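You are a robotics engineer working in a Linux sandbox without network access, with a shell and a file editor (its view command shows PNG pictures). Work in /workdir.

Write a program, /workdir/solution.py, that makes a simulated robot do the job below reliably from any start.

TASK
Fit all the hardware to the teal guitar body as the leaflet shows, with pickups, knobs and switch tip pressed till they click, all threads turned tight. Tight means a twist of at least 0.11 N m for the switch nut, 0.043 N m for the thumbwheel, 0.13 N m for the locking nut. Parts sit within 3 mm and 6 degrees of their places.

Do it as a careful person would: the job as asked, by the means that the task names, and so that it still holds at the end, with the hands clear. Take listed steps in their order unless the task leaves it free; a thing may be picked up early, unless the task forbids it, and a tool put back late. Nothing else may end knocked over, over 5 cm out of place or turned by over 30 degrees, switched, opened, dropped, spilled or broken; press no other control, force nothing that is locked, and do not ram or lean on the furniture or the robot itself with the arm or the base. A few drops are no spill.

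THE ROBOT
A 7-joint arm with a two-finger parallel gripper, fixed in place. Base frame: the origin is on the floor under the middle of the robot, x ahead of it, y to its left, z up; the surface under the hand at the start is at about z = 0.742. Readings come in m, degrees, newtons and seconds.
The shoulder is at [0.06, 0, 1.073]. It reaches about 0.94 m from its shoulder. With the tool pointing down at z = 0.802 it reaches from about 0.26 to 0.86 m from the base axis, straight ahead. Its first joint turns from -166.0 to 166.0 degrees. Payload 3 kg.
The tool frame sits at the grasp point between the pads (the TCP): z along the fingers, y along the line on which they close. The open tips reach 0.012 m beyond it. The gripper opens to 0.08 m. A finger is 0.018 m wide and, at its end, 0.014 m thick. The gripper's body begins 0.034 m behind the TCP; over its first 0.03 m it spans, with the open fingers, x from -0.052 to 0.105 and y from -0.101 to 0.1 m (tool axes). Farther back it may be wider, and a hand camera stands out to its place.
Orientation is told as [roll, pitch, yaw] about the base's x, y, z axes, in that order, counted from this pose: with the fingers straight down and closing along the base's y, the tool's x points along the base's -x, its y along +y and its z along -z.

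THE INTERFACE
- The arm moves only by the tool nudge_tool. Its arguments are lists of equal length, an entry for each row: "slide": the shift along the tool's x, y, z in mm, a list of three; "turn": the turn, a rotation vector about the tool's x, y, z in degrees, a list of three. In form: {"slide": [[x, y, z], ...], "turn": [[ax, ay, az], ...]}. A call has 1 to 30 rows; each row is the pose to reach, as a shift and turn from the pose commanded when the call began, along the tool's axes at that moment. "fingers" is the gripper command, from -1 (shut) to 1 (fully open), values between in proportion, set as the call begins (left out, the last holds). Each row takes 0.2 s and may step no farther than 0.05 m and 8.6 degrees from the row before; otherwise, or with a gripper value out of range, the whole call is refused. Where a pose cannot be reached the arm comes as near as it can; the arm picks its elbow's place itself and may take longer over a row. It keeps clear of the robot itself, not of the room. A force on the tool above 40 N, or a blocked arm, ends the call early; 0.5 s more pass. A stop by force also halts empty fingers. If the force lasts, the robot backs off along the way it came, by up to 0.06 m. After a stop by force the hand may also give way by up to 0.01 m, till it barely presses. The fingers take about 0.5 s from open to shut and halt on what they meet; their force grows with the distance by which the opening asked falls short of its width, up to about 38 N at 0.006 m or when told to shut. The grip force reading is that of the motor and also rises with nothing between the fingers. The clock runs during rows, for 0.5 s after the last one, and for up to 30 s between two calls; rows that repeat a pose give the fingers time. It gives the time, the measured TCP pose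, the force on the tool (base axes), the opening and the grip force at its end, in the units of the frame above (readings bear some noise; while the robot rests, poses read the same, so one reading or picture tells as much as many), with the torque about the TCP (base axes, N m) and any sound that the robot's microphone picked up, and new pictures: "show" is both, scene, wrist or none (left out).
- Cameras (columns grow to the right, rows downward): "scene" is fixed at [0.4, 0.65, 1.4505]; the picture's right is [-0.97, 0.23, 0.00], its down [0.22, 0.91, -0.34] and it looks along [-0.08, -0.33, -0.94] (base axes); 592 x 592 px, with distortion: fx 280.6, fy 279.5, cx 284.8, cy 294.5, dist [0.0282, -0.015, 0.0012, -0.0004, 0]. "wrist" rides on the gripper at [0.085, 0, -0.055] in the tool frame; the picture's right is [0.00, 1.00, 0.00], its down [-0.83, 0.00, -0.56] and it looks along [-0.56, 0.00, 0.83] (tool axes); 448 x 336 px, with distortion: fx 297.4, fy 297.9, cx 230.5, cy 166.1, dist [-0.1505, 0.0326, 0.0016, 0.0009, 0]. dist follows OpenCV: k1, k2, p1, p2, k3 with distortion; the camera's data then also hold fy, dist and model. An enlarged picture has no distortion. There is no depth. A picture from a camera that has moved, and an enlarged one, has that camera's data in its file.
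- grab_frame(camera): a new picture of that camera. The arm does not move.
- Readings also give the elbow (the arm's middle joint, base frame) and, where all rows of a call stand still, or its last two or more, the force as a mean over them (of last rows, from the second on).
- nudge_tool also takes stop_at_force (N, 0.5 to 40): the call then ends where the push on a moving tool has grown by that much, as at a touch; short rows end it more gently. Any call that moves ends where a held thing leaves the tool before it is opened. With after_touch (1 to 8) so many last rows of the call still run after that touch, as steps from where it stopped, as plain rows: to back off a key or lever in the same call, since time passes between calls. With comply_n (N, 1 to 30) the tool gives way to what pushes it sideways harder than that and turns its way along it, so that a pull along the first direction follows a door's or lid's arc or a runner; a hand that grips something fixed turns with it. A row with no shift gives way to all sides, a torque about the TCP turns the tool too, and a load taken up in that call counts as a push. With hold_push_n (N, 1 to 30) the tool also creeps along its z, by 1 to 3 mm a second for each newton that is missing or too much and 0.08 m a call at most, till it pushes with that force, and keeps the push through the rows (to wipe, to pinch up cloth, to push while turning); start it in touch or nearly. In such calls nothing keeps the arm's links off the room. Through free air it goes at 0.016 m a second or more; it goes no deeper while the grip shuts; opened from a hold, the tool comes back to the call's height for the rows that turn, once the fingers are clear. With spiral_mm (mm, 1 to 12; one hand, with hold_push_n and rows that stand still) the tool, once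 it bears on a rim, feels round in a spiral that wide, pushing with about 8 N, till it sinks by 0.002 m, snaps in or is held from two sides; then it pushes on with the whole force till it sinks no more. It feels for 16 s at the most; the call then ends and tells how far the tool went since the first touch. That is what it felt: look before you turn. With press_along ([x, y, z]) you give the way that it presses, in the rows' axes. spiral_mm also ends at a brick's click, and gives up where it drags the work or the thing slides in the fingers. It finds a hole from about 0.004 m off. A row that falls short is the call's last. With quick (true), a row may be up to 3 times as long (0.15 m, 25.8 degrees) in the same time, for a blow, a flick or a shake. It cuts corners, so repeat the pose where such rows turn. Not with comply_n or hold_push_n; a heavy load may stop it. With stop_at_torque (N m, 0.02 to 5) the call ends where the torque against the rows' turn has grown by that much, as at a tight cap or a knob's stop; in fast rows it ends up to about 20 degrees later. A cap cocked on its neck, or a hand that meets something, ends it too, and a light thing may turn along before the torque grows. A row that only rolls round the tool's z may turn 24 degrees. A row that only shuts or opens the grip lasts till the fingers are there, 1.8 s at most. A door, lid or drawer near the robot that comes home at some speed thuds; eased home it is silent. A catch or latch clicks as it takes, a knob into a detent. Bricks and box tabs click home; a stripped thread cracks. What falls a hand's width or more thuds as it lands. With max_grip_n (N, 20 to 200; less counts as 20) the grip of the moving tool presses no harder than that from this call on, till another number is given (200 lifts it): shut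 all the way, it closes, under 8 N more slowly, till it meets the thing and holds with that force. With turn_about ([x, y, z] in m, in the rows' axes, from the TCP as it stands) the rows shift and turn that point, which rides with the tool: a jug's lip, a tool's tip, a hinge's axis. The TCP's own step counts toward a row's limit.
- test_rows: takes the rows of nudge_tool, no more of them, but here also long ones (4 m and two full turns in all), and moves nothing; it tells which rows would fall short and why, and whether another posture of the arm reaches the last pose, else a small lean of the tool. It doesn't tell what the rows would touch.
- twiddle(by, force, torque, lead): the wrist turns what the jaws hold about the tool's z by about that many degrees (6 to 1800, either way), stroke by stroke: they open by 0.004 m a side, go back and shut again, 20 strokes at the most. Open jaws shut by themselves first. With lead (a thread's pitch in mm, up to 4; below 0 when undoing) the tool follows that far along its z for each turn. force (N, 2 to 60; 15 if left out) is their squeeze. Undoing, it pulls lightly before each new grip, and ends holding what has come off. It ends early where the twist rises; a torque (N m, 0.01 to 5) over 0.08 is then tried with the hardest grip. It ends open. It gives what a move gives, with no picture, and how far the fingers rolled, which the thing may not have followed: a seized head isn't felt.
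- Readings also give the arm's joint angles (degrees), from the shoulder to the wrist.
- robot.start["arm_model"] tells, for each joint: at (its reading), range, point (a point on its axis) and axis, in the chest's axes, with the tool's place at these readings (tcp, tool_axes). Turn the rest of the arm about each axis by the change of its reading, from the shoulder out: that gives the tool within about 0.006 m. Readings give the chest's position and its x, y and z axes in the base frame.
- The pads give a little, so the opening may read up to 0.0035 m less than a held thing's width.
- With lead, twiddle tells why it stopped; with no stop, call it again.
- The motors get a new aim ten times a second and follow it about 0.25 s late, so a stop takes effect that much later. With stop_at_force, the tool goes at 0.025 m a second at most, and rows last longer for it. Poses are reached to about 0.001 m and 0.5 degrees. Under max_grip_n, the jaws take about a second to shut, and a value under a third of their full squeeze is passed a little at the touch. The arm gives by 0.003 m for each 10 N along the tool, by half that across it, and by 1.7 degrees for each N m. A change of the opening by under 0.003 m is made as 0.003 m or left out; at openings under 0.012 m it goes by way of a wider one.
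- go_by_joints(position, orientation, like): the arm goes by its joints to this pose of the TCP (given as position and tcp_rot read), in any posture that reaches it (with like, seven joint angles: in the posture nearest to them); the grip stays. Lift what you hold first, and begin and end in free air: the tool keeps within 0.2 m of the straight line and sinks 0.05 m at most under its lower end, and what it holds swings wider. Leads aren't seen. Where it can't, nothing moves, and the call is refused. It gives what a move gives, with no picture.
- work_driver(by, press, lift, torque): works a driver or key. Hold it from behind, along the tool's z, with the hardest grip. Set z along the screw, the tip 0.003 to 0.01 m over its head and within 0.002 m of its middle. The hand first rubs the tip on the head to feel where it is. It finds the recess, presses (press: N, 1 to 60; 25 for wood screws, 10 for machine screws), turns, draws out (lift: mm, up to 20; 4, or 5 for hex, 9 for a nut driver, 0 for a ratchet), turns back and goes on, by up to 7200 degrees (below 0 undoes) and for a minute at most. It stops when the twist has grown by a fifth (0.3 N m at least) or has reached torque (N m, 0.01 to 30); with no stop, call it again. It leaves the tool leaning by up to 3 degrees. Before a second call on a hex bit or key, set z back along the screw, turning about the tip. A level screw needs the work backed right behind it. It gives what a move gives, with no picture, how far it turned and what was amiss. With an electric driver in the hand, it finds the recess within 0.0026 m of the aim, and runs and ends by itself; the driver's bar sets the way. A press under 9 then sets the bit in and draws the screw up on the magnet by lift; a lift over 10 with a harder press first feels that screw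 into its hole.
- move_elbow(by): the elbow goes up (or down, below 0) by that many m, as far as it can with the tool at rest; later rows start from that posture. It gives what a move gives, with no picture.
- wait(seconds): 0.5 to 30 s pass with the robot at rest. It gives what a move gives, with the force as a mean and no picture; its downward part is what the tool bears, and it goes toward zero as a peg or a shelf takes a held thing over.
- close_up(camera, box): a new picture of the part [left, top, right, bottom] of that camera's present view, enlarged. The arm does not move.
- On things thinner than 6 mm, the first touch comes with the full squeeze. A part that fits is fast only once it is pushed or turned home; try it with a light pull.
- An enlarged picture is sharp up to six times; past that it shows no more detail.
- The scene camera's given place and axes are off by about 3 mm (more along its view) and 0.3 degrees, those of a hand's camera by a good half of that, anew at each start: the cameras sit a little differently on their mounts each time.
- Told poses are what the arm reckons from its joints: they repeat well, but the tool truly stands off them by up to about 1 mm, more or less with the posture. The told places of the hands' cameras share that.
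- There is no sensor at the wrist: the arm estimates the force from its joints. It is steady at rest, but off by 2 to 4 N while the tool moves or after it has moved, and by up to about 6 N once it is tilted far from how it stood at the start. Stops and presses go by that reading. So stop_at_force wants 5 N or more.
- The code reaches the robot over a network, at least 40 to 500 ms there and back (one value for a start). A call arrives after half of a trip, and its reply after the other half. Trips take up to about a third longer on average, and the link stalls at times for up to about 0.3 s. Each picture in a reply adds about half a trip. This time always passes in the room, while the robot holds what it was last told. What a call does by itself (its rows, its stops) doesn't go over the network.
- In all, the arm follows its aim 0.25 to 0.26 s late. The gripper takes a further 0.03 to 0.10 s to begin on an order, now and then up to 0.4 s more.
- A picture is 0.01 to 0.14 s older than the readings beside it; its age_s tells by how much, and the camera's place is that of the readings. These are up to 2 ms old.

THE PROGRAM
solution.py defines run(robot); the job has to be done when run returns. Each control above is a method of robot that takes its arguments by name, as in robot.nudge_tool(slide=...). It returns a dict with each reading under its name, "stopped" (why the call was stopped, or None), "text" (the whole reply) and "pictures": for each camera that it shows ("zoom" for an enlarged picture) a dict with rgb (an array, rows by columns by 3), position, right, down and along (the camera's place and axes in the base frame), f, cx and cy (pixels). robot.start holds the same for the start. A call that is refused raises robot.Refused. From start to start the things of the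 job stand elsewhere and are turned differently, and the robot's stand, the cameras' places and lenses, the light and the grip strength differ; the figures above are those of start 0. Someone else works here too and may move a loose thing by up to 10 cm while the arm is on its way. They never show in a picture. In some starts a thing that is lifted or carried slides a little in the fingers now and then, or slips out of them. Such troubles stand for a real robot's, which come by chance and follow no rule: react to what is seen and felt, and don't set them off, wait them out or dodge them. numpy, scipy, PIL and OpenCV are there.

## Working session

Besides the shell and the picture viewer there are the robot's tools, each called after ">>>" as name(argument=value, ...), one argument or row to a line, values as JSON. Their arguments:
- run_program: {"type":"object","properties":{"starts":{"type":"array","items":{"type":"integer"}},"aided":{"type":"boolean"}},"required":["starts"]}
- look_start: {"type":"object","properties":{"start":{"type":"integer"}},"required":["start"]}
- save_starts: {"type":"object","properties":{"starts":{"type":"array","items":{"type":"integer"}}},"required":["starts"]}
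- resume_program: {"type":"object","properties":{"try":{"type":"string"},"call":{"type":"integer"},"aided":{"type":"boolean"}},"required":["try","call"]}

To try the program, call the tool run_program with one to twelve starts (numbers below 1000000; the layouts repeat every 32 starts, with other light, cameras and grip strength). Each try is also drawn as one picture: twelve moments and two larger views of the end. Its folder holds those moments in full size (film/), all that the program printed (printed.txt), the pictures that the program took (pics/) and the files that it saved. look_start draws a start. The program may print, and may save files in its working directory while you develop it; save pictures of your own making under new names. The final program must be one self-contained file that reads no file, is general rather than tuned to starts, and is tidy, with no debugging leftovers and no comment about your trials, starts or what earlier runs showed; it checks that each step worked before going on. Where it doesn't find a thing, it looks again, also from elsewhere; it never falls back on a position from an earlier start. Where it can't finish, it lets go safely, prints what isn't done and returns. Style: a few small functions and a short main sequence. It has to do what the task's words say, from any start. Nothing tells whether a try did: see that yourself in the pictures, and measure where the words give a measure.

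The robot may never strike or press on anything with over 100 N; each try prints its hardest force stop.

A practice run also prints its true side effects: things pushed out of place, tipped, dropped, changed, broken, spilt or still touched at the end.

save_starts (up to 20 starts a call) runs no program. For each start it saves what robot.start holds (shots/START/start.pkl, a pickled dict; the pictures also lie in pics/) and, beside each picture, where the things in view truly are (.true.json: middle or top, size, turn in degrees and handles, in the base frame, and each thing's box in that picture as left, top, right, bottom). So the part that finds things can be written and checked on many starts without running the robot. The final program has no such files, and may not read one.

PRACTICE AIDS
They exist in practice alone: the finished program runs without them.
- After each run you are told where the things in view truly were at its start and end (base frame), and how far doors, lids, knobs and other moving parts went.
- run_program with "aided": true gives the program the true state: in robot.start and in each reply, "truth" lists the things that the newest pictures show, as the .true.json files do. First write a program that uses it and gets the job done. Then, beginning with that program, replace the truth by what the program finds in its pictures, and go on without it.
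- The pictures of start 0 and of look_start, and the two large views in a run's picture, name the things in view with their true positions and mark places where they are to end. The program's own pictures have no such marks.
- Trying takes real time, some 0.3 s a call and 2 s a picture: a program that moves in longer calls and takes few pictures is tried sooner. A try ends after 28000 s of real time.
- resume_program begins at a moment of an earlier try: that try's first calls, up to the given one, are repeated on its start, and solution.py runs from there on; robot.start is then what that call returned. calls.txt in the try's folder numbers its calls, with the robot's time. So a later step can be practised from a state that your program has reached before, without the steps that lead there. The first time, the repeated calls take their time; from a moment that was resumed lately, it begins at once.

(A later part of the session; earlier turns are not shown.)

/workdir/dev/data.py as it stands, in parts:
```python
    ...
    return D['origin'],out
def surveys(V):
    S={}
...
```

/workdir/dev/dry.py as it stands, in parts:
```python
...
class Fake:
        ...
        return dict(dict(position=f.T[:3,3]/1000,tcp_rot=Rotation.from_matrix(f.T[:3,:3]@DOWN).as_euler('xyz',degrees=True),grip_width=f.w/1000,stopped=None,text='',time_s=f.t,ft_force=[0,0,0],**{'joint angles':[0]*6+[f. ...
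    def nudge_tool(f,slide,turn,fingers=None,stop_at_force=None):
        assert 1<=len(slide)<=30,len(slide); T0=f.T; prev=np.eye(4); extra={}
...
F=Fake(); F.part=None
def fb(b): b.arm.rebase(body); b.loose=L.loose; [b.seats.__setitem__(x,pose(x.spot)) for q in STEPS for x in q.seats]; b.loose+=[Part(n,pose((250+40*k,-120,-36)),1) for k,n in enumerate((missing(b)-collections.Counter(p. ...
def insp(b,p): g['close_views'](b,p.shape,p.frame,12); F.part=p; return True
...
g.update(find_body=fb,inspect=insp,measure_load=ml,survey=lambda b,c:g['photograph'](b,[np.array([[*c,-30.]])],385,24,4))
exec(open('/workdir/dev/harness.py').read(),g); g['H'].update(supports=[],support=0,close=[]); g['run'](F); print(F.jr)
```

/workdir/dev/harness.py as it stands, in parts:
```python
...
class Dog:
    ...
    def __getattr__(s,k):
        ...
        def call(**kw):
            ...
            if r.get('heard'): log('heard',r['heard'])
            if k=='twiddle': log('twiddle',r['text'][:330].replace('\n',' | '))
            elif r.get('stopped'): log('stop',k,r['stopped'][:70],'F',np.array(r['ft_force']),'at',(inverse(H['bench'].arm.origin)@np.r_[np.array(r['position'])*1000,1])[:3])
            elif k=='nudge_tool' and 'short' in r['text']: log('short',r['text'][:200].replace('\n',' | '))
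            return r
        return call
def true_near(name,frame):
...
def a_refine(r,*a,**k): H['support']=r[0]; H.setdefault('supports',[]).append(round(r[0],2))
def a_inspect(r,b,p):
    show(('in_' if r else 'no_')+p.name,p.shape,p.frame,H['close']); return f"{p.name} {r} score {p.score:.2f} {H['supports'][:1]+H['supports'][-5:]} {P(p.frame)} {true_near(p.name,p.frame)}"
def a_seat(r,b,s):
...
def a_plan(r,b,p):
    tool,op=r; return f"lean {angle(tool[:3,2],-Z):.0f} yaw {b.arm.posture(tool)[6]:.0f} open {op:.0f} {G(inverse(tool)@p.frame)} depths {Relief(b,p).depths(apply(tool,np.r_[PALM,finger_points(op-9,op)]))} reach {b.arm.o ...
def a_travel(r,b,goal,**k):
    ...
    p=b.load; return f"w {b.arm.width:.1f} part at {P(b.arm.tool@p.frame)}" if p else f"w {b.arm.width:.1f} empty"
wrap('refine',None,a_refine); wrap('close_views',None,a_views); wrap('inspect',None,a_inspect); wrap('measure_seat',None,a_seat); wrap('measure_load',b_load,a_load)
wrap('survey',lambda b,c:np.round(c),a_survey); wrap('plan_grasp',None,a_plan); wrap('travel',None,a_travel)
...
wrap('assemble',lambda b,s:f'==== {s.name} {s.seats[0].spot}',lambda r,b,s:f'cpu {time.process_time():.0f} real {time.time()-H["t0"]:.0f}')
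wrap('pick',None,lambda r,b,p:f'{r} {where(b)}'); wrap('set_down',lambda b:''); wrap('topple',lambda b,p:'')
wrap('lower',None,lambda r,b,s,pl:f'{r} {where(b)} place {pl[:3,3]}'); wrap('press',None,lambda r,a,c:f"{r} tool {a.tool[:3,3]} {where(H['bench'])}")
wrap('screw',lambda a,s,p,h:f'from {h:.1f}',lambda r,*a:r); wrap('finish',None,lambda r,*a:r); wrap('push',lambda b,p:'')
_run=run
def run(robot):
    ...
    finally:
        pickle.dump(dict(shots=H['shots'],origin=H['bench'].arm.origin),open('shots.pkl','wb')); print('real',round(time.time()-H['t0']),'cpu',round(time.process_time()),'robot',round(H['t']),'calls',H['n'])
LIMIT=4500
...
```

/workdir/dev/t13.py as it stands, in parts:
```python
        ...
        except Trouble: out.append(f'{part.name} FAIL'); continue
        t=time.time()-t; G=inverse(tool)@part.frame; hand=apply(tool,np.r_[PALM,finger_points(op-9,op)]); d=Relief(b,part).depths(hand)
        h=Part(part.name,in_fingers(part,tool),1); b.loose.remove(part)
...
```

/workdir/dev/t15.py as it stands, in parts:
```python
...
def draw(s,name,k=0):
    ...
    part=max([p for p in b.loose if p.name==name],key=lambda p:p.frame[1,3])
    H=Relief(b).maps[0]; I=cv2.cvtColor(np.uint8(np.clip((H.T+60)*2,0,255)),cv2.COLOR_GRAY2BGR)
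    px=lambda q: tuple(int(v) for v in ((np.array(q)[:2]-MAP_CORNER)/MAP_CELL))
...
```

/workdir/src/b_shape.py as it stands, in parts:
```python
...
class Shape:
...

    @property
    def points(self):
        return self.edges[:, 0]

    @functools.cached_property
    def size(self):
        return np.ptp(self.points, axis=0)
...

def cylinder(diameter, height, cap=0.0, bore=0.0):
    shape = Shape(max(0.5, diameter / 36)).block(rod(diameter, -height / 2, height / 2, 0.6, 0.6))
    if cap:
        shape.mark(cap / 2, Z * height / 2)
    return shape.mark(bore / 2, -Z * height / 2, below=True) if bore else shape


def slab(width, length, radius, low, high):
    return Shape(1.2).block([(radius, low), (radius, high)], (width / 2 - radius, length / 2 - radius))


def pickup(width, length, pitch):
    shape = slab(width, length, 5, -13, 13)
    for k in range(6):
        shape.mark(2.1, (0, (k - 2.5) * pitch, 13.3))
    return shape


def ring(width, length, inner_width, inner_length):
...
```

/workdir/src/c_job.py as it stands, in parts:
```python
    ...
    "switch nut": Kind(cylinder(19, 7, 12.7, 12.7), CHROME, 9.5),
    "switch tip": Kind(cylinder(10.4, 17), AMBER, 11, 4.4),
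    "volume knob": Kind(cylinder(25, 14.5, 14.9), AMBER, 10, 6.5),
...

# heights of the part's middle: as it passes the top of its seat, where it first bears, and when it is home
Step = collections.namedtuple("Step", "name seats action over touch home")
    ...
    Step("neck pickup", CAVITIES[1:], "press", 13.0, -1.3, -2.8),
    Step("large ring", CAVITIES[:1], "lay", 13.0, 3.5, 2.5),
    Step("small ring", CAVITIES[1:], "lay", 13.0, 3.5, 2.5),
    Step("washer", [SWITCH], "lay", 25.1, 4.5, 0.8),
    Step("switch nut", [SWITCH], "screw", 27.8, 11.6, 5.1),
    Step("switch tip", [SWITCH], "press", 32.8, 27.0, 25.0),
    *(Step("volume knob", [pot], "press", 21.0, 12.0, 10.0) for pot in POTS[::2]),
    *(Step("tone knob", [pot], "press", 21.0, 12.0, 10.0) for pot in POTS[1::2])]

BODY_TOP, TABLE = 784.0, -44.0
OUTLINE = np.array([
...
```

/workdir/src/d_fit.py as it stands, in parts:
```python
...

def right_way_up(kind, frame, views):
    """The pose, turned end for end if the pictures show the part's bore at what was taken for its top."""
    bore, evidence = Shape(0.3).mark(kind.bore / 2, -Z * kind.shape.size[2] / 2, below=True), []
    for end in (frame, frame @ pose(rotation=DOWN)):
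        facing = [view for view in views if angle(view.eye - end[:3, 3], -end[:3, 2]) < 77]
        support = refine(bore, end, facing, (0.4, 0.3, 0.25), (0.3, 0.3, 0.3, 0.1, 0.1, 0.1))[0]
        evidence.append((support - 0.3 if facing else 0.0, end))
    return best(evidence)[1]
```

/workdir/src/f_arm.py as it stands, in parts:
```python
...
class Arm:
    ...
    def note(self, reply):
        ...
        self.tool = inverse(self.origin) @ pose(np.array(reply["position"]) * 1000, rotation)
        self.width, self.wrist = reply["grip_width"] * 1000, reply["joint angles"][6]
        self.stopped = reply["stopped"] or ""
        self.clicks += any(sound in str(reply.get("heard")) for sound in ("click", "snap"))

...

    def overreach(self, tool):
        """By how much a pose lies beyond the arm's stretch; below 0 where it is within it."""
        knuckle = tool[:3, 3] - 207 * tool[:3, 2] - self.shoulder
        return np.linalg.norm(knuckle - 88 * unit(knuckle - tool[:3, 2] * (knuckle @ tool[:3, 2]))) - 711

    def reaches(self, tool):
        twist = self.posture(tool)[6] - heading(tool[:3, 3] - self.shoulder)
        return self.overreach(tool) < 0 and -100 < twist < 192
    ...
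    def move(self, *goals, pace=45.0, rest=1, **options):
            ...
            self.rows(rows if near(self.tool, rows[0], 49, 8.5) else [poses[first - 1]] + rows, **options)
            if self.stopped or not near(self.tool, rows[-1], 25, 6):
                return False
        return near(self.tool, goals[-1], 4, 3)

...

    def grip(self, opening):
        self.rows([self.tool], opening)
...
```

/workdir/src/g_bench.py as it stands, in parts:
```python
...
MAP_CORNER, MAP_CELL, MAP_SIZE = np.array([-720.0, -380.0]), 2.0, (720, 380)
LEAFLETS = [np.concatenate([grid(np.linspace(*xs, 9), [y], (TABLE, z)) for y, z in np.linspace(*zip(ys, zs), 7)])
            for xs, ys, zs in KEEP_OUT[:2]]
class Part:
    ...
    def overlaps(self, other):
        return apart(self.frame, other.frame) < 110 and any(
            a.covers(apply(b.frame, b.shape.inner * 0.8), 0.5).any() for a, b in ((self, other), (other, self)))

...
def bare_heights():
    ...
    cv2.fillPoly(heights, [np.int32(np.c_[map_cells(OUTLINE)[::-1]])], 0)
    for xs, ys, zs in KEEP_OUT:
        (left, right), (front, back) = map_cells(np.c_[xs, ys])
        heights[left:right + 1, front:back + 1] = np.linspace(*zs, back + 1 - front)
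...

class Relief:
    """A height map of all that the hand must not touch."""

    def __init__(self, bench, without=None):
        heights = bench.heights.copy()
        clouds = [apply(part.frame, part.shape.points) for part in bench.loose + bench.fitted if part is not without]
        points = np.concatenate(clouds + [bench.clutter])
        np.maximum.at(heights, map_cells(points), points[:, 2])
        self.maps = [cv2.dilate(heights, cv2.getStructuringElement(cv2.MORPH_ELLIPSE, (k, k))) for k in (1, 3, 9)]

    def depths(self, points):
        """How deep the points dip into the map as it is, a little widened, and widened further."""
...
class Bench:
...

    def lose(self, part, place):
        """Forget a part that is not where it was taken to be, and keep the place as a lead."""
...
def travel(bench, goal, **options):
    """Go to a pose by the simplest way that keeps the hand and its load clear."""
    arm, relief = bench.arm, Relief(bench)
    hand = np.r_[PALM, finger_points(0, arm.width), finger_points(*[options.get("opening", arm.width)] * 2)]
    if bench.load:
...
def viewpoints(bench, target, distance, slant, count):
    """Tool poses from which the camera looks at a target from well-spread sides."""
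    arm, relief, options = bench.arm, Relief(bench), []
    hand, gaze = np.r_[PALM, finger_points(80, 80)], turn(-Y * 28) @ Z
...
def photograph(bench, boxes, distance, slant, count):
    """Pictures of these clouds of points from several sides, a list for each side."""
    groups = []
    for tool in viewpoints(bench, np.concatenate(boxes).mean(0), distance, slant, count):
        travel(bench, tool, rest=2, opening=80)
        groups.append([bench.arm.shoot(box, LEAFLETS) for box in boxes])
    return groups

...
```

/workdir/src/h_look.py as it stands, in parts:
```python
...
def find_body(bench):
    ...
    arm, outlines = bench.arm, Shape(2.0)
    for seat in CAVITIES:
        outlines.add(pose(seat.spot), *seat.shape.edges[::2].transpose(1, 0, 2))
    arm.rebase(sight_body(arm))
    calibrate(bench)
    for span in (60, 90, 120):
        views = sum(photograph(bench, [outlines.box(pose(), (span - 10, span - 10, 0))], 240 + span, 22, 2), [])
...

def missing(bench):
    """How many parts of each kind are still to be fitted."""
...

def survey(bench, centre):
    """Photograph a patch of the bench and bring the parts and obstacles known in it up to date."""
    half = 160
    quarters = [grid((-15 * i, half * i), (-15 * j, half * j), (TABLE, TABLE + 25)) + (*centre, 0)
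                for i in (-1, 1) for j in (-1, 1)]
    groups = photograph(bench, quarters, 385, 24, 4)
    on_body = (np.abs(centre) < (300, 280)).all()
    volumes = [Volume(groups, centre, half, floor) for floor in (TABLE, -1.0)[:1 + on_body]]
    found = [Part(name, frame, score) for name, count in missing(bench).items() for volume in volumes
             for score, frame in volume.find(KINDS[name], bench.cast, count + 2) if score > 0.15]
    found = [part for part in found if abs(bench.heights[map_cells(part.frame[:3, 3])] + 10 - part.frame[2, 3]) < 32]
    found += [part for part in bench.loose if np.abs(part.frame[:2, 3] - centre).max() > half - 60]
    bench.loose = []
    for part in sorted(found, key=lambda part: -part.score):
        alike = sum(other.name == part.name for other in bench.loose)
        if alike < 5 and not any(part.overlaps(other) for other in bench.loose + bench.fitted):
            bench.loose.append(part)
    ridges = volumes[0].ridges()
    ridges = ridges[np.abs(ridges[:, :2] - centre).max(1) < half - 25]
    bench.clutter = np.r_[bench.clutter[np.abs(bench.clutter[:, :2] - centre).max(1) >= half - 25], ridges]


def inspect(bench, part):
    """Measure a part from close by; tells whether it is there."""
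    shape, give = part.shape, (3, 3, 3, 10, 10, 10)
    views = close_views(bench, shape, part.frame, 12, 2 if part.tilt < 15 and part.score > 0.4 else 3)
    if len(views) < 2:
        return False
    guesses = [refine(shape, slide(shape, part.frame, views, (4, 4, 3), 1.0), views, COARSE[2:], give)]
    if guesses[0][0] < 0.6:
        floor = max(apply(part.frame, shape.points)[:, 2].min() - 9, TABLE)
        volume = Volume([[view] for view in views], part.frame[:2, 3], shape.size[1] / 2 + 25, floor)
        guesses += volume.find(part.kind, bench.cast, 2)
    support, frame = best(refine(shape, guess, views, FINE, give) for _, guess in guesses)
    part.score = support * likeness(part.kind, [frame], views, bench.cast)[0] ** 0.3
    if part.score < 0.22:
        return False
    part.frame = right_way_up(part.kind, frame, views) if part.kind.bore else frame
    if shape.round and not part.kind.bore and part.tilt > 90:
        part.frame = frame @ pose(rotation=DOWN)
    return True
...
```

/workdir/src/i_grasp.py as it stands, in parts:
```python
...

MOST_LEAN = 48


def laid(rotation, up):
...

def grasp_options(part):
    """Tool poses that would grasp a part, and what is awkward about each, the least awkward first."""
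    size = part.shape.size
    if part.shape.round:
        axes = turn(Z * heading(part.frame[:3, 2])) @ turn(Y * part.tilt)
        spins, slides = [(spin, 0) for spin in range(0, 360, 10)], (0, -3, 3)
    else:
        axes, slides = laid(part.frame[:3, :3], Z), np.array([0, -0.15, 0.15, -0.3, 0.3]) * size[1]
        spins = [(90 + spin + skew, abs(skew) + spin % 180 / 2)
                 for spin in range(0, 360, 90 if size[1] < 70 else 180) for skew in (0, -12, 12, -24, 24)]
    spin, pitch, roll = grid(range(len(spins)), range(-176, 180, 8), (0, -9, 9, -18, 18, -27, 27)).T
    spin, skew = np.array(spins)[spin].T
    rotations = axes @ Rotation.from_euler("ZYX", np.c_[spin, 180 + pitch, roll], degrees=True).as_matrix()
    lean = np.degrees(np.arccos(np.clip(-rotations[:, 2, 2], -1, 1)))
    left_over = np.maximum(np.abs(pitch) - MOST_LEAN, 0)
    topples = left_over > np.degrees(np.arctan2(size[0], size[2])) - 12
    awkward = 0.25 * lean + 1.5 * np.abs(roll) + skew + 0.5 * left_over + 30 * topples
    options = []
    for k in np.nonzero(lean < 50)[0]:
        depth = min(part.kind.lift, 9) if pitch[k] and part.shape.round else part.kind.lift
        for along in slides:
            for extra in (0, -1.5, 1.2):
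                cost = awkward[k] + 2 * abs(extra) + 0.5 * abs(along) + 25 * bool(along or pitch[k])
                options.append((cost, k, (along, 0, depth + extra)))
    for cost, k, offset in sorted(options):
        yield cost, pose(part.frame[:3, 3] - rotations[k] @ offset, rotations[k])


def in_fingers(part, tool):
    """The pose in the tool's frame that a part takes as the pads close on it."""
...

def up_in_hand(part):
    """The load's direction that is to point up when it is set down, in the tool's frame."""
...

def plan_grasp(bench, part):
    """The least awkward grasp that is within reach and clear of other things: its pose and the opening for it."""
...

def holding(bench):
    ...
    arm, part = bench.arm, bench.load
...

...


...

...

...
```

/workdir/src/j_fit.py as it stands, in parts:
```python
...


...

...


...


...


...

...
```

View /workdir/v/a.png

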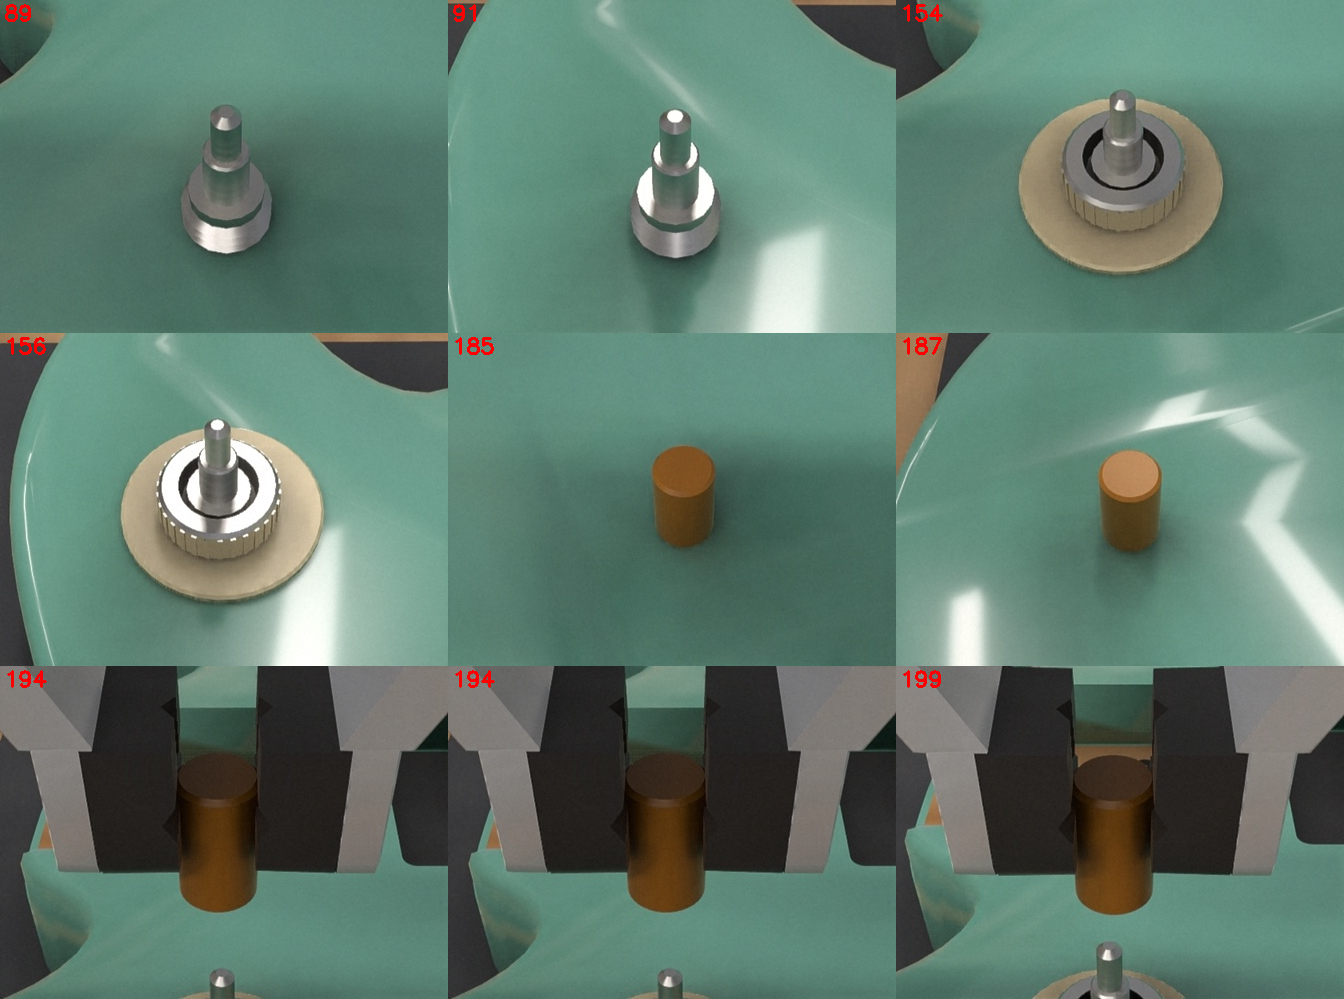

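```bash
cd /workdir; python3 - <<'E'
import glob,cv2,sys
sys.path.insert(0,'dev'); from mont import mont
def f(s,k): return sorted(glob.glob(f'runs/016_start{s}/o*{k}.jpg'))
L=f(9,'in_volumeknob')[:2]+f(33,'in_switchtip')[:2]+f(2,'in_tailpiece')[2:4]+f(1,'in_bridge')[:2]+f(2,'seat')[4:6]+f(30,'in_neckpickup')[4:6]
mont([cv2.imread(x) for x in L],4,'v/a.png',scale=.8)
E
```

```text
(no output)
```

View /workdir/v/a.png

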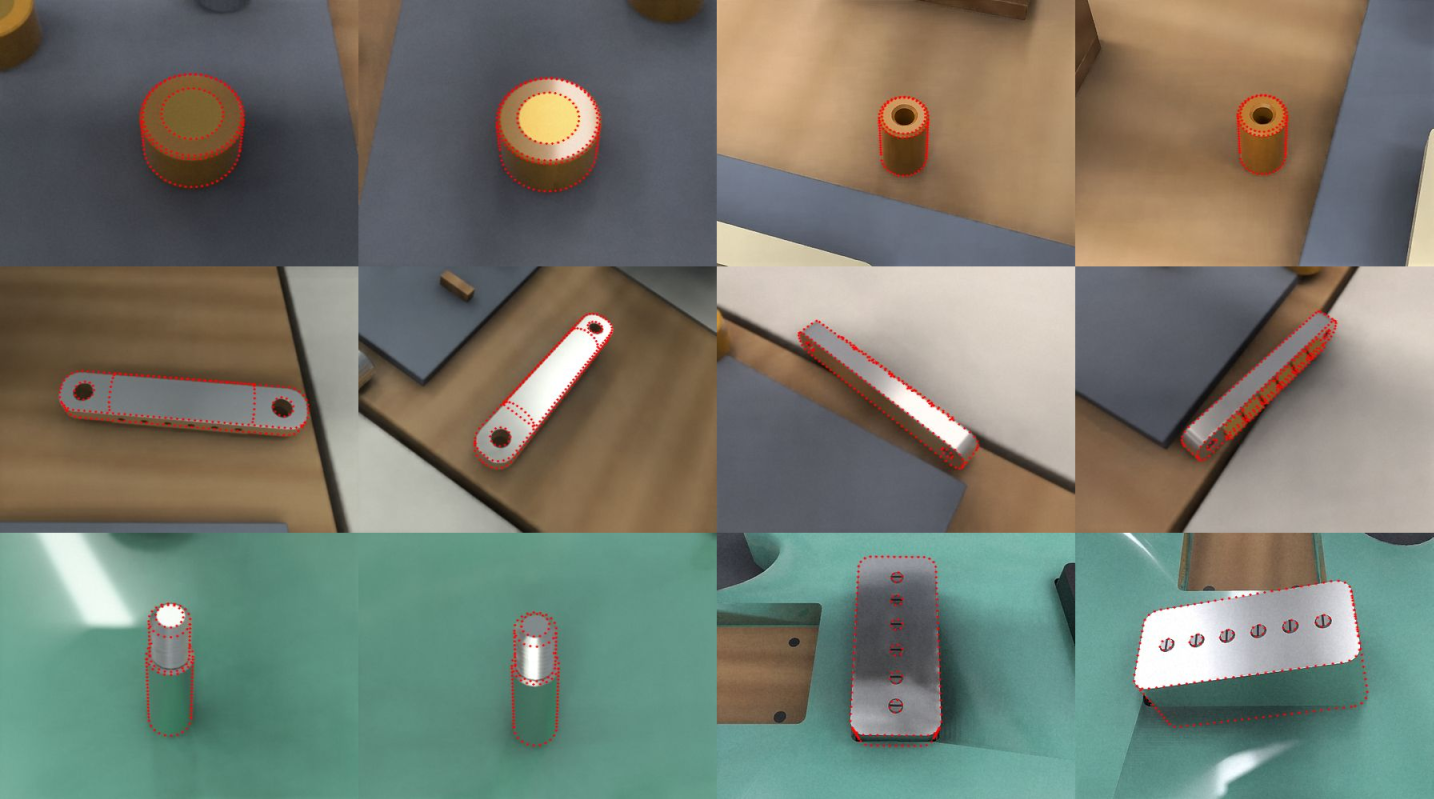

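```bash
cd /workdir; cat > dev/ed.py <<'E'
import glob
def sub(f,old,new):
    p=glob.glob(f'/workdir/src/{f}_*.py')[0]; s=open(p).read(); assert s.count(old)==1,(f,s.count(old),old[:70]); open(p,'w').write(s.replace(old,new))
def between(f,a,b,new):
    p=glob.glob(f'/workdir/src/{f}_*.py')[0]; s=open(p).read(); i=s.index(a); j=s.index(b,i+1) if b else len(s); open(p,'w').write(s[:i]+new+s[j:])
E
python3 - <<'E'
import sys; sys.path.insert(0,'dev'); from ed import *
# ---- shapes and job
between('b','def cylinder(','def slab(','''def cylinder(diameter, height, cap=0.0, bore=0.0):
    shape = Shape(max(0.5, diameter / 36)).block(rod(diameter, -height / 2, height / 2, 0.6, 0.6))
    if cap:
        shape.mark(cap / 2, Z * height / 2)
    return shape.mark(bore / 2, -Z * height / 2, below=True) if bore else shape


def telltale(shape, bore):
    """What tells a part's top from its bottom: the mouth of its blind bore, or what stands on its main block."""
    sign, (_, _, _, low, high) = Shape(0.3), shape.blocks[0]
    if bore:
        return sign.mark(bore / 2, Z * low, below=True)
    above = (shape.points[:, 2] > high + 0.2) & ~shape.smooth
    sign.blocks = shape.blocks
    return sign.add(pose(), *shape.edges[above].transpose(1, 0, 2))


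''')
sub('c','cylinder(10.4, 17), AMBER, 11, 4.4','cylinder(10.4, 17), AMBER, 11, 4.4')
sub('c',"# heights of the part's middle: as it passes the top of its seat, where it first bears, and when it is home","# heights of the part's middle: as it passes the top of its seat, where it has come down, and when it is home")
sub('c','CAVITIES[:1], "lay", 13.0, 3.5, 2.5','CAVITIES[:1], "lay", 13.0, 4.9, 2.5')
sub('c','CAVITIES[1:], "lay", 13.0, 3.5, 2.5','CAVITIES[1:], "lay", 13.0, 4.9, 2.5')
sub('c','"lay", 25.1, 4.5, 0.8','"lay", 25.1, 5.6, 0.8')
sub('c','"press", 21.0, 12.0, 10.0) for pot in POTS[::2]','"press", 21.0, 12.3, 10.8) for pot in POTS[::2]')
sub('c','"press", 21.0, 12.0, 10.0) for pot in POTS[1::2]','"press", 21.0, 12.3, 10.8) for pot in POTS[1::2]')
sub('c','BODY_TOP, TABLE = 784.0, -44.0','BODY_TOP, TABLE, CAVITY_FLOOR = 783.5, -43.5, -15.5')
between('d','def right_way_up',None,'''def right_way_up(kind, frame, views):
    """The pose, turned over if the pictures show the part's underside at what was taken for its top."""
    sign, middle, evidence = telltale(kind.shape, kind.bore), sum(kind.shape.blocks[0][3:]) / 2, []
    for way in (frame, frame @ pose(2 * Z * middle, DOWN)):
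        facing = [view for view in views if angle(view.eye - way[:3, 3], way[:3, 2] * (-1 if kind.bore else 1)) < 77]
        if not len(sign.edges):
            evidence.append((way[2, 2], way))
        elif facing:
            evidence.append((refine(sign, way, facing, (0.4, 0.3, 0.25), (0.3, 0.3, 0.3, 0.1, 0.1, 0.1))[0] - 0.3, way))
        else:
            evidence.append((0.0, way))
    return best(evidence)[1]
''')
# ---- arm
sub('f','''        self.width, self.wrist = reply["grip_width"] * 1000, reply["joint angles"][6]
        self.stopped = reply["stopped"] or ""
        self.clicks += any(sound in str(reply.get("heard")) for sound in ("click", "snap"))''','''        self.width, self.swivel, self.wrist = reply["grip_width"] * 1000, *reply["joint angles"][2::4]
        self.stopped, heard = reply["stopped"] or "", str(reply.get("heard"))
        self.clicks += heard.count("click") + heard.count("snap") - heard.count("pop")''')
between('f','    def overreach','    def reaches','''    def overreach(self, tool):
        """By how much a pose is too far or too near for the arm; below 0 where it is neither."""
        knuckle = tool[:3, 3] - 207 * tool[:3, 2] - self.shoulder
        stretch = np.linalg.norm(knuckle - 88 * unit(knuckle - tool[:3, 2] * (knuckle @ tool[:3, 2])))
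        return max(stretch - 711, 265 - stretch)

''')
sub('f','''            if self.stopped or not near(self.tool, rows[-1], 25, 6):
                return False
''','''            if self.stopped:
                return False
            if not near(self.tool, rows[-1], 1.2, 1):
                self.rows([self.tool])
            if not near(self.tool, rows[-1], 25, 6):
                return False
''')
sub('f','''    def grip(self, opening):''','''    def unwind(self, tool):
        """Go by the joints to an upright pose, with the elbow straight above the line of the arm."""
        goal = self.origin @ tool
        azimuth, angles = heading(goal[:3, 3]), Rotation.from_matrix(goal[:3, :3] @ DOWN).as_euler("xyz", degrees=True)
        self.note(self.robot.go_by_joints(position=(goal[:3, 3] / 1000).tolist(), orientation=angles.tolist(),
                                          like=[azimuth, 15, 0, 125, 0, 40, wrapped(azimuth - angles[2])]))

    def feel(self):
        """Feel round for the hole under a part that has landed on a rim, then take the push off."""
        self.rows([self.tool], hold_push_n=10, spiral_mm=2.5)
        self.rows([shifted(self.tool, Z * 3)])

    def grip(self, opening):''')
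# ---- bench
sub('g','''    for xs, ys, zs in KEEP_OUT:
        (left''','''    for seat in CAVITIES:
        (left, right), (front, back) = map_cells(seat.shape.box(pose(seat.spot), 0)[[0, -1]])
        heights[left + 1:right, front + 1:back] = CAVITY_FLOOR
    for xs, ys, zs in KEEP_OUT:
        (left''')
between('g','class Relief','    def depths','''class Relief:
    """A height map of things that the hand must not touch."""

    def __init__(self, heights, clouds):
        heights = heights.copy()
        for points in clouds:
            np.maximum.at(heights, map_cells(points), points[:, 2])
        self.maps = [cv2.dilate(heights, cv2.getStructuringElement(cv2.MORPH_ELLIPSE, (k, k))) for k in (1, 3, 9)]

''')
sub('g','''    def lose(self, part, place):''','''    def missing(self):
        """How many parts of each kind are still to be fitted."""
        return collections.Counter(step.name for step in STEPS) - collections.Counter(p.name for p in self.fitted)

    def likely(self, name):
        """The loose parts of this name, the surest first."""
        return sorted((part for part in self.loose if part.name == name), key=lambda part: -part.score)

    def relief(self, without=None, floor=TABLE):
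        loose = [part for name, count in self.missing().items() for part in self.likely(name)[:count]]
        parts = [part for part in loose + self.fitted if part is not without and part.score > 0.3]
        return Relief(np.maximum(self.heights, floor), [apply(part.frame, part.shape.points) for part in parts])

    def lose(self, part, place):''')
sub('g','arm, relief = bench.arm, Relief(bench)\n','arm, relief = bench.arm, bench.relief(floor=-20)\n')
sub('g','arm, relief, options = bench.arm, Relief(bench), []','arm, relief, options = bench.arm, bench.relief(), []')
sub('g','''    groups = []
    for tool in viewpoints''','''    groups = []
    if abs(bench.arm.swivel) > 35:
        travel(bench, PERCH, opening=80)
        bench.arm.unwind(PERCH)
    for tool in viewpoints''')
sub('g','''LEAFLETS = [''','''PERCH = pose((60, -10, 150), upright(90))
LEAFLETS = [''')
sub('g','''        return apart(self.frame, other.frame) < 110 and any(
            a.covers(apply(b.frame, b.shape.inner * 0.8), 0.5).any() for a, b in ((self, other), (other, self)))''','''        gap = np.linalg.norm(self.frame[:2, 3] - other.frame[:2, 3])
        return gap < 7 or gap < 110 and any(
            a.covers(apply(b.frame, b.shape.inner * 0.8), 0.5).any() for a, b in ((self, other), (other, self)))''')
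# ---- looking
between('h','def missing','def survey','')
between('h','def survey',None,'''def survey(bench, centre):
    """Photograph a patch of the bench and bring the parts and obstacles known in it up to date."""
    half, centre = 160, np.clip(centre, (-560, -150), (560, 200))
    if abs(centre[0]) < 270:
        centre[1] = min(centre[1], 90)
    floors = (TABLE, -23, -2) if abs(centre[0]) < 300 else (TABLE,)
    quarters = [grid((-15 * i, half * i), (-15 * j, half * j), (TABLE, floors[-1] + 25)) + (*centre, 0)
                for i in (-1, 1) for j in (-1, 1)]
    groups, found = photograph(bench, quarters, 385, 24, 4), []
    if len(groups) < 2:
        return
    for floor in floors[::-1]:
        volume = Volume(groups, centre, half, floor)
        found += [Part(name, frame, score) for name, count in bench.missing().items()
                  for score, frame in volume.find(KINDS[name], bench.cast, count + 2) if score > 0.15]
    found = [part for part in found if -6 < part.lowest - bench.heights[map_cells(part.frame[:3, 3])] < 30]
    found += [part for part in bench.loose if np.abs(part.frame[:2, 3] - centre).max() > half - 60]
    bench.loose = []
    for part in sorted(found, key=lambda part: -part.score):
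        if len(bench.likely(part.name)) < 5 and not any(part.overlaps(other) for other in bench.loose + bench.fitted):
            bench.loose.append(part)
    bench.clutter = np.concatenate([points[(np.abs(points[:, :2] - centre).max(1) < half - 25) == fresh]
                                    for points, fresh in ((bench.clutter, False), (volume.ridges(), True))])


def inspect(bench, part):
    """Measure a part from close by; tells whether it is there."""
    shape, give = part.shape, (3, 3, 3, 10, 10, 10)
    views = close_views(bench, shape, part.frame, 12, 2 if part.tilt < 15 and part.score > 0.4 else 3)
    if len(views) < 2:
        return False
    guesses = [refine(shape, slide(shape, part.frame, views, (4, 4, 3), 1.0), views, COARSE[2:], give)]
    if guesses[0][0] < 0.6:
        floor = max(part.lowest - 11, TABLE)
        volume = Volume([[view] for view in views], part.frame[:2, 3], shape.size[1] / 2 + 25, floor)
        guesses += volume.find(part.kind, bench.cast, 2)
    support, frame = best(refine(shape, guess, views, FINE, give) for _, guess in guesses)
    part.score = support * likeness(part.kind, [frame], views, bench.cast)[0] ** 0.3
    if part.score < (0.25 if shape.round or shape.size[0] < 20 else 0.36):
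        return False
    part.frame = right_way_up(part.kind, frame, views)
    return True


def locate(bench, name):
    """A loose part of this name, measured from close by; the search widens until one is found."""
    patches, refuted = list(PATCHES[:4] * bool(bench.fitted) + PATCHES[4:]), []
    for _ in range(30):
        part = next((part for part in bench.likely(name)
                     if sum(apart(part.frame, frame) < 15 for frame in refuted) < 2), None)
        promising = part is not None and part.score > 0.4
        if bench.leads.get(name) and not promising:
            survey(bench, bench.leads[name].pop())
        elif part:
            if inspect(bench, part):
                return part
            refuted += [part.frame] * (1 if promising else 2)
            bench.loose.remove(part)
            if promising:
                bench.lose(part, part.frame[:3, 3])
        elif patches:
            survey(bench, patches.pop(0))
        else:
            break
    raise Trouble("it was not found")
''')
sub('g','''    @property
    def tilt(self):''','''    @property
    def lowest(self):
        return apply(self.frame, self.shape.points)[:, 2].min()

    @property
    def tilt(self):''')
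# ---- grasping
between('i','def grasp_options','def in_fingers','''def grasp_options(part):
    """Tool poses that would grasp a part, and what is awkward about each, the least awkward first."""
    size = part.shape.size
    if part.shape.round:
        axes = turn(Z * heading(part.frame[:3, 2])) @ turn(Y * part.tilt)
        spins, slides = [(spin, 0) for spin in range(0, 360, 10)], (0, -3, 3, -6, 6)
    else:
        axes, slides = laid(part.frame[:3, :3], Z), np.array([0, -0.15, 0.15, -0.3, 0.3]) * size[1]
        spins = [(90 + spin + skew, abs(skew) + spin % 180 / 2)
                 for spin in range(0, 360, 90 if size[1] < 70 else 180) for skew in (0, -12, 12, -24, 24)]
    spin, pitch, roll = grid(range(len(spins)), range(-176, 180, 8), (0, -9, 9, -18, 18, -27, 27)).T
    spin, skew = np.array(spins)[spin].T
    rotations = axes @ Rotation.from_euler("ZYX", np.c_[spin, 180 + pitch, roll], degrees=True).as_matrix()
    lean = np.degrees(np.arccos(np.clip(-rotations[:, 2, 2], -1, 1)))
    left_over = np.maximum(np.abs(pitch) - MOST_LEAN, 0)
    topples = left_over > np.degrees(np.arctan2(size[0], size[2])) - 12
    awkward = 0.25 * lean + 1.5 * np.abs(roll) + skew + 0.5 * left_over + 30 * topples
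    options = [(awkward[k] + 2 * abs(extra) + 0.5 * abs(along) + 25 * bool(along or pitch[k]), k, along, extra)
               for k in np.nonzero(lean < 50)[0] for along in slides
               for extra in (0, -1.5, 1.2, *(-4.5, -9)[:int(size[2] / 12)])]
    for cost, k, along, extra in sorted(options):
        depth = extra + (min(part.kind.lift, 9) if pitch[k] and part.shape.round else part.kind.lift)
        spot = part.frame[:3, 3] + along * (rotations[k][:, 0] if part.shape.round else axes[:, 1])
        yield cost, pose(spot - rotations[k][:, 2] * depth, rotations[k])


''')
between('i','def plan_grasp','def holding','''def breadth(part, held):
    """The part's size along the line on which the fingers close, were it held like this."""
    return np.ptp(part.shape.points @ held[1, :3])


def pinch(part, tool):
    """Where along their way the two pads would meet a part, or None if they would miss its flanks."""
    held, back = in_fingers(part, tool), inverse(part.frame) @ tool
    swept = apply(back, PAD_SWEEP)
    inside = part.shape.distance(swept) < 0.3
    if inside.any() and np.ptp(swept[inside] @ held[1, :3]) > 0.96 * breadth(part, held) - 1:
        return PAD_SWEEP[inside, 1].min(), PAD_SWEEP[inside, 1].max()


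def plan_grasp(bench, part):
    """The least awkward grasp that is within reach and clear of other things: its pose and the opening for it."""
    arm, relief, plans = bench.arm, bench.relief(part), [(400, None, None)]
    clutter = Relief(np.full(MAP_SIZE, TABLE), [bench.clutter[~part.covers(bench.clutter, 4)]])
    cloud = apply(part.frame, part.shape.points[::5])
    floor = part.lowest + min(part.kind.lift + part.shape.size[2] / 2 - 12.2, 0.5)
    for cost, tool in grasp_options(part):
        if cost > plans[-1][0]:
            break
        cost += 0.3 * max(arm.overreach(tool) + 20, 0) + 20 * sum(near(tool, failed, 8, 25) for failed in part.failed)
        palm = relief.depths(apply(tool, np.r_[PALM, PALM[::3] - Z * 25])) @ (20, 3, 0.4)
        flanks = cost + palm < plans[-1][0] and arm.reaches(tool) and pinch(part, tool)
        local = apply(inverse(tool), cloud)
        if not flanks or np.ptp(flanks) > 72 or local[:, 2].min() < -28:
            continue
        tool, width = tool @ pose(Y * np.mean(flanks)), np.ptp(flanks)
        fingers = apply(tool, finger_points(width - 2, width + 7))
        cost += palm + relief.depths(np.r_[fingers, fingers[::3] - tool[:3, 2] * 25]) @ (20, 3, 0.4)
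        cost += np.minimum(clutter.depths(fingers), 6) @ (1.5, 1, 0.4) + 8 * max(floor - fingers[:, 2].min(), 0)
        cost += 0.005 * abs(arm.posture(tool)[6] - 90)
        if part.shape.round and part.tilt > 50:
            down = standing(part.frame[:3, 2] @ tool[:3, :3])[2]
            cost += 4 * max((local @ down).min() - (finger_points(0, 0) @ down).min(), 0)
        if cost < plans[-1][0]:
            plans.append((cost, tool, width + 7))
    if len(plans) == 1:
        raise Trouble("it lies where the hand cannot take it")
    return plans[-1][1:]


''')
sub('i','MOST_LEAN = 48\n','MOST_LEAN = 48\nPAD_SWEEP = grid((-6, -2, 2, 6), np.arange(-45, 45, 0.75), (-2, 4, 7, 9.6))\n')
between('i','def up_in_hand','def breadth','''def standing(up):
    """The tool's rotation that brings a direction in its frame as near to the vertical as the hand can lean."""
    lean = swing(upright(180) @ up, Z)
    return turn(unit(lean) * min(np.linalg.norm(lean), MOST_LEAN)) @ upright(180)


''')
sub('i','arm.width < 0.6 * np.ptp(apply(part.frame, part.shape.points)[:, 1])','arm.width < 0.6 * breadth(part, part.frame)')
sub('i','part.frame, part.failed, bench.load = arm.tool @ part.frame, [], None','part.frame, part.score, part.failed, bench.load = arm.tool @ part.frame, 1, [], None')
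between('i','def pick','def measure_load','''def pick(bench, part):
    """Grasp a part and lift it; tells whether it came."""
    arm, (tool, opening) = bench.arm, plan_grasp(bench, part)
    part.failed.append(tool)
    if not travel(bench, tool @ pose(-Z * 35), opening=opening):
        return False
    if arm.move(tool @ pose(-Z * 12), pace=10, stop_at_force=9) or apart(arm.tool, tool) < 14:
        arm.move(tool, pace=3, stop_at_force=8) or arm.move(tool, pace=1, stop_at_force=8)
    if pinch(part, arm.tool @ pose(Z * 1.6)):
        held = in_fingers(part, arm.tool)
        arm.grip(0)
        if breadth(part, held) - 4 < arm.width < opening - 4:
            bench.loose.remove(part)
            bench.clutter = bench.clutter[~part.covers(bench.clutter, 4)]
            part.frame, bench.load = held, part
            arm.rise(35)
            return holding(bench)
        arm.grip(opening)
    arm.move(tool @ pose(-Z * 35), pace=12)
    return False


''')
between('i','def resting_pose','def topple','''def resting_pose(bench, yaw):
    """The tool pose that stands the load on the free place, as upright as the hand can lean."""
    part = bench.load
    up = part.frame[:3, 2] if part.shape.round else laid(part.frame[:3, :3], -Z)[:, 2]
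    rotation = turn(Z * yaw) @ standing(up)
    lowest = (np.r_[apply(part.frame, part.shape.points), finger_points(*[bench.arm.width] * 2)] @ rotation[2]).min()
    return pose(REST - rotation @ part.frame[:3, 3] * (1, 1, 0) - Z * lowest, rotation)


def set_down(bench):
    """Put the load down on the free place of the body's top."""
    arm, part, relief = bench.arm, bench.load, bench.relief()
    hand = np.r_[PALM, finger_points(arm.width, arm.width + 8), apply(part.frame, part.shape.inner)]

    def cost(yaw):
        tool = resting_pose(bench, yaw)
        return (relief.depths(apply(tool, hand)) @ (20, 3, 1) + abs(yaw) / 60 + 1000 * (not arm.reaches(tool))
                + max(arm.overreach(tool) + 30, 0))

    yaw = min(range(-180, 180, 15), key=cost)
    travel(bench, shifted(resting_pose(bench, yaw), Z * 30))
    if not holding(bench):
        return
    measure_load(bench)
    goal = resting_pose(bench, yaw)
    arm.move(shifted(goal, Z * 7), pace=8)
    arm.move(shifted(goal, -Z * 8), pace=1.5, stop_at_force=6)
    release(bench)
    arm.rise(40)
    if part.tilt < 45:
        part.frame = pose(REST + Z * part.shape.size[2] / 2, turn(swing(part.frame[:3, 2], Z)) @ part.frame[:3, :3])
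    bench.loose.append(part)


''')
sub('i','''part.tilt > 55 and apart(part.frame, pose(REST)) < 40:''','''part.tilt > 55 and np.linalg.norm((part.frame[:3, 3] - REST)[:2]) < 14:''')
sub('i','for _ in range(10):\n        part = locate','for _ in range(12):\n        part = locate')
# ---- fitting
sub('j','FEELERS = [np.zeros(3)] + [turn(Z * 137 * k) @ X * (0.7 + 0.15 * k) for k in range(7)]\n','')
between('j','def lower','def press','''def lower(bench, step, place):
    """Bring the load down onto its seat, feeling round if it lands on the rim; tells whether it went on."""
    arm, part, clicks = bench.arm, bench.load, bench.arm.clicks

    def way_left():
        return (arm.tool @ part.frame)[2, 3] - place[2, 3] - step.touch

    travel(bench, over(part, place, step.over + 14))
    for _ in range(3):
        if not holding(bench):
            return False
        measure_load(bench)
        if not held_plainly(part):
            return False
        arm.move(over(part, place, step.over + 7), pace=8)
        arm.move(over(part, place, step.over + 2.5), pace=4)
        for attempt, force in enumerate((7, 14, 14, 14)):
            if attempt > 1:
                arm.feel()
            beyond = 1 if step.action == "lay" else 6
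            arm.move(shifted(arm.tool, -Z * (way_left() + beyond)), pace=2, stop_at_force=force)
            if way_left() < 1.8 or arm.clicks > clicks or not holding(bench):
                return holding(bench)
        arm.rise(step.over + 10 - step.touch - way_left(), pace=6)
    return False


''')
between('j','def press','def screw','''def press(arm, clicks):
    """Press down until there is one more click than counted."""
    for force in (20, 30):
        if arm.clicks <= clicks:
            arm.move(shifted(arm.tool, -Z * 22), pace=1.5, stop_at_force=force)


def push(bench, part, clicks):
    """Press a part home with the shut fingertips."""
    top = part.frame[:3, 3] + Z * part.shape.size[2] / 2
    travel(bench, pose(top + Z * 45, upright(90)), opening=0)
    bench.arm.move(pose(top + Z * 18, upright(90)), pace=8)
    press(bench.arm, clicks)
    bench.arm.rise(30)


''')
between('j','def finish','def withdraw','''def finish(bench, step, place, part, clicks):
    """Fasten a part that sits on its seat and look whether it is home."""
    arm, height = bench.arm, step.touch
    for attempt in range(3):
        fast = screw(arm, step, place, height) if step.action == "screw" else step.action == "lay"
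        if step.action == "press" and attempt:
            push(bench, part, clicks)
        arm.rise(40)
        fast = fast or step.action == "press" and arm.clicks > clicks
        part.frame, part.score = shifted(place, Z * (step.home if fast else height)), 1
        if not inspect(bench, part):
            if fast and step.action != "lay":
                return True
            bench.lose(part, place[:3, 3])
            return False
        x, y, height = part.frame[:3, 3] - place[:3, 3]
        seated = np.hypot(x, y) < 2.5 and part.tilt < 6
        if fast and (step.action == "press" or seated and height < step.home + 2):
            return True
        if step.action == "lay" or not seated:
            bench.loose.append(part)
            return False
    raise Trouble("it would not go home")


def assemble(bench, step):
    """Do one step of the leaflet."""
    arm, place = bench.arm, measure_place(bench, step)
    for _ in range(6):
        part, clicks = fetch(bench, step.name), arm.clicks
        if lower(bench, step, place):
            if step.action == "press":
                press(arm, clicks)
            release(bench)
            if finish(bench, step, place, part, clicks):
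                part.frame, part.score = shifted(place, Z * step.home), 1
                return bench.fitted.append(part)
        elif holding(bench):
            set_down(bench)
    raise Trouble("it would not go onto its place")


''')
E
sed -i 's/Relief(b,p)\./b.relief(p)./; s/Relief(b,part)/b.relief(part)/; s/Relief(b)/b.relief()/' dev/harness.py dev/t13.py dev/t15.py
python3 - <<'E'
p='/workdir/dev/harness.py'; s=open(p).read()
s=s.replace("if k=='twiddle': log('twiddle',r['text'][:330].replace('\\n',' | '))","""if k=='twiddle': log('twiddle',(r.get('stopped') or '')[:150],f"{r['position'][2]:.4f}")
            elif k=='go_by_joints': log('unwind',H.get('joints'),r['joint angles'])
            elif 'spiral_mm' in kw: log('spiral',r.get('stopped'),r['text'].split('chest axes')[-1][50:260].replace('\\n',' | '),(inverse(H['bench'].arm.origin)@np.r_[np.array(r['position'])*1000,1])[:3],r['ft_force'])""")
s=s.replace("            return r\n        return call","            H['joints']=r.get('joint angles',H.get('joints'))\n            if kw.get('fingers')==-1: H['shut']=r['grip_width']*1000\n            return r\n        return call")
s=s.replace("f'{r} {where(b)}'); wrap('set_down'","f\"{r} shut {H.pop('shut',-1):.1f} {where(b)}\"); wrap('set_down'")
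s=s.replace("log('short',r['text'][:200].replace('\\n',' | '))","log('short',r['joint angles'],(inverse(H['bench'].arm.origin)@np.r_[np.array(r['position'])*1000,1])[:3])")
s=s.replace("wrap('push',lambda b,p:'')","wrap('push',lambda b,p,c:'')").replace("wrap('inspect',None,a_inspect)","wrap('inspect',b_inspect,a_inspect)").replace("def a_inspect","def b_inspect(b,p): H.setdefault('looks',[]).append(dict(n=H['n'],name=p.name,guess=p.frame,score=p.score,cast=b.cast))\ndef a_inspect").replace("    show(('in_' if r","    H['looks'][-1].update(end=H['n'],frame=p.frame,ok=r,after=p.score,truth=true_near(p.name,p.frame))\n    show(('in_' if r").replace("dict(shots=H['shots'],","dict(shots=H['shots'],looks=H.get('looks'),")
s=s.replace("r['stopped'][:70],'F',np.array(r['ft_force']),'at'","('touch' if 'changed by' in r['stopped'] else r['stopped'][:70]),'at'").replace("log('stop',k,","log('stop',")
open(p,'w').write(s)
p='/workdir/dev/dry.py'; s=open(p).read()
s=s.replace("missing(b)","b.missing()").replace("stop_at_force=None):","stop_at_force=None,**kw):")
open(p,'w').write(s)
E
cd dev; for s in 12 9; do timeout 550 python3 dry.py $s; done; (timeout 550 python3 t13.py $(seq 0 15) > /tmp/p1.txt 2>&1 &  timeout 550 python3 t13.py $(seq 16 31) > /tmp/p2.txt 2>&1; wait); cat /tmp/p1.txt /tmp/p2.txt | tr ';' '\n' | grep -v "small ring" | grep "^[0-9]*$\|FAIL\|Error\|d\[[1-9]\|[3-9]s$\|[0-9][0-9]s$" | tr '\n' ';' | sed 's/ d\[0. 0.\]//g' | cut -c1-2000
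```

```text
Stopped at the bridge: it lies where the hand cannot take it. Not fitted: bridge, bridge pickup, neck pickup, large ring, small ring, washer, switch nut, switch tip, volume knob, volume knob, tone knob, tone knob.
real 9 cpu 9 robot 602 calls 293
[np.float64(-188.72522978054602), np.float64(100.00000000000006)]
All the hardware is fitted.
real 5 cpu 5 robot 990 calls 545
[np.float64(-185.00000000000006), np.float64(100.00000000000017)]
0;1; bridge FAIL;2;3; locking nut FAIL;5;7; switch tip(90) L15 H80 m2 x-3 w18 d[2. 2.] 3s;8;12; tailpiece(0) L12 H12 m27 x-28 w32 d[3. 3.] 2s; bridge FAIL;13;14;15;16;17; neck pickup(0) L41 H41 m44 x0 w52 d[1. 1.] 3s;18; locking nut(0) L36 H36 m15 x6 w26 d[3. 3.] 4s;19;20;21; bridge pickup(0) L31 H31 m40 x22 w56 d[6. 6.] 2s;22;23;24;25;26;27; spacer FAIL;28;29;30; bridge FAIL;31; tailpiece(0) L32 H32 m24 x-24 w31 d[1. 1.] 2s;
```

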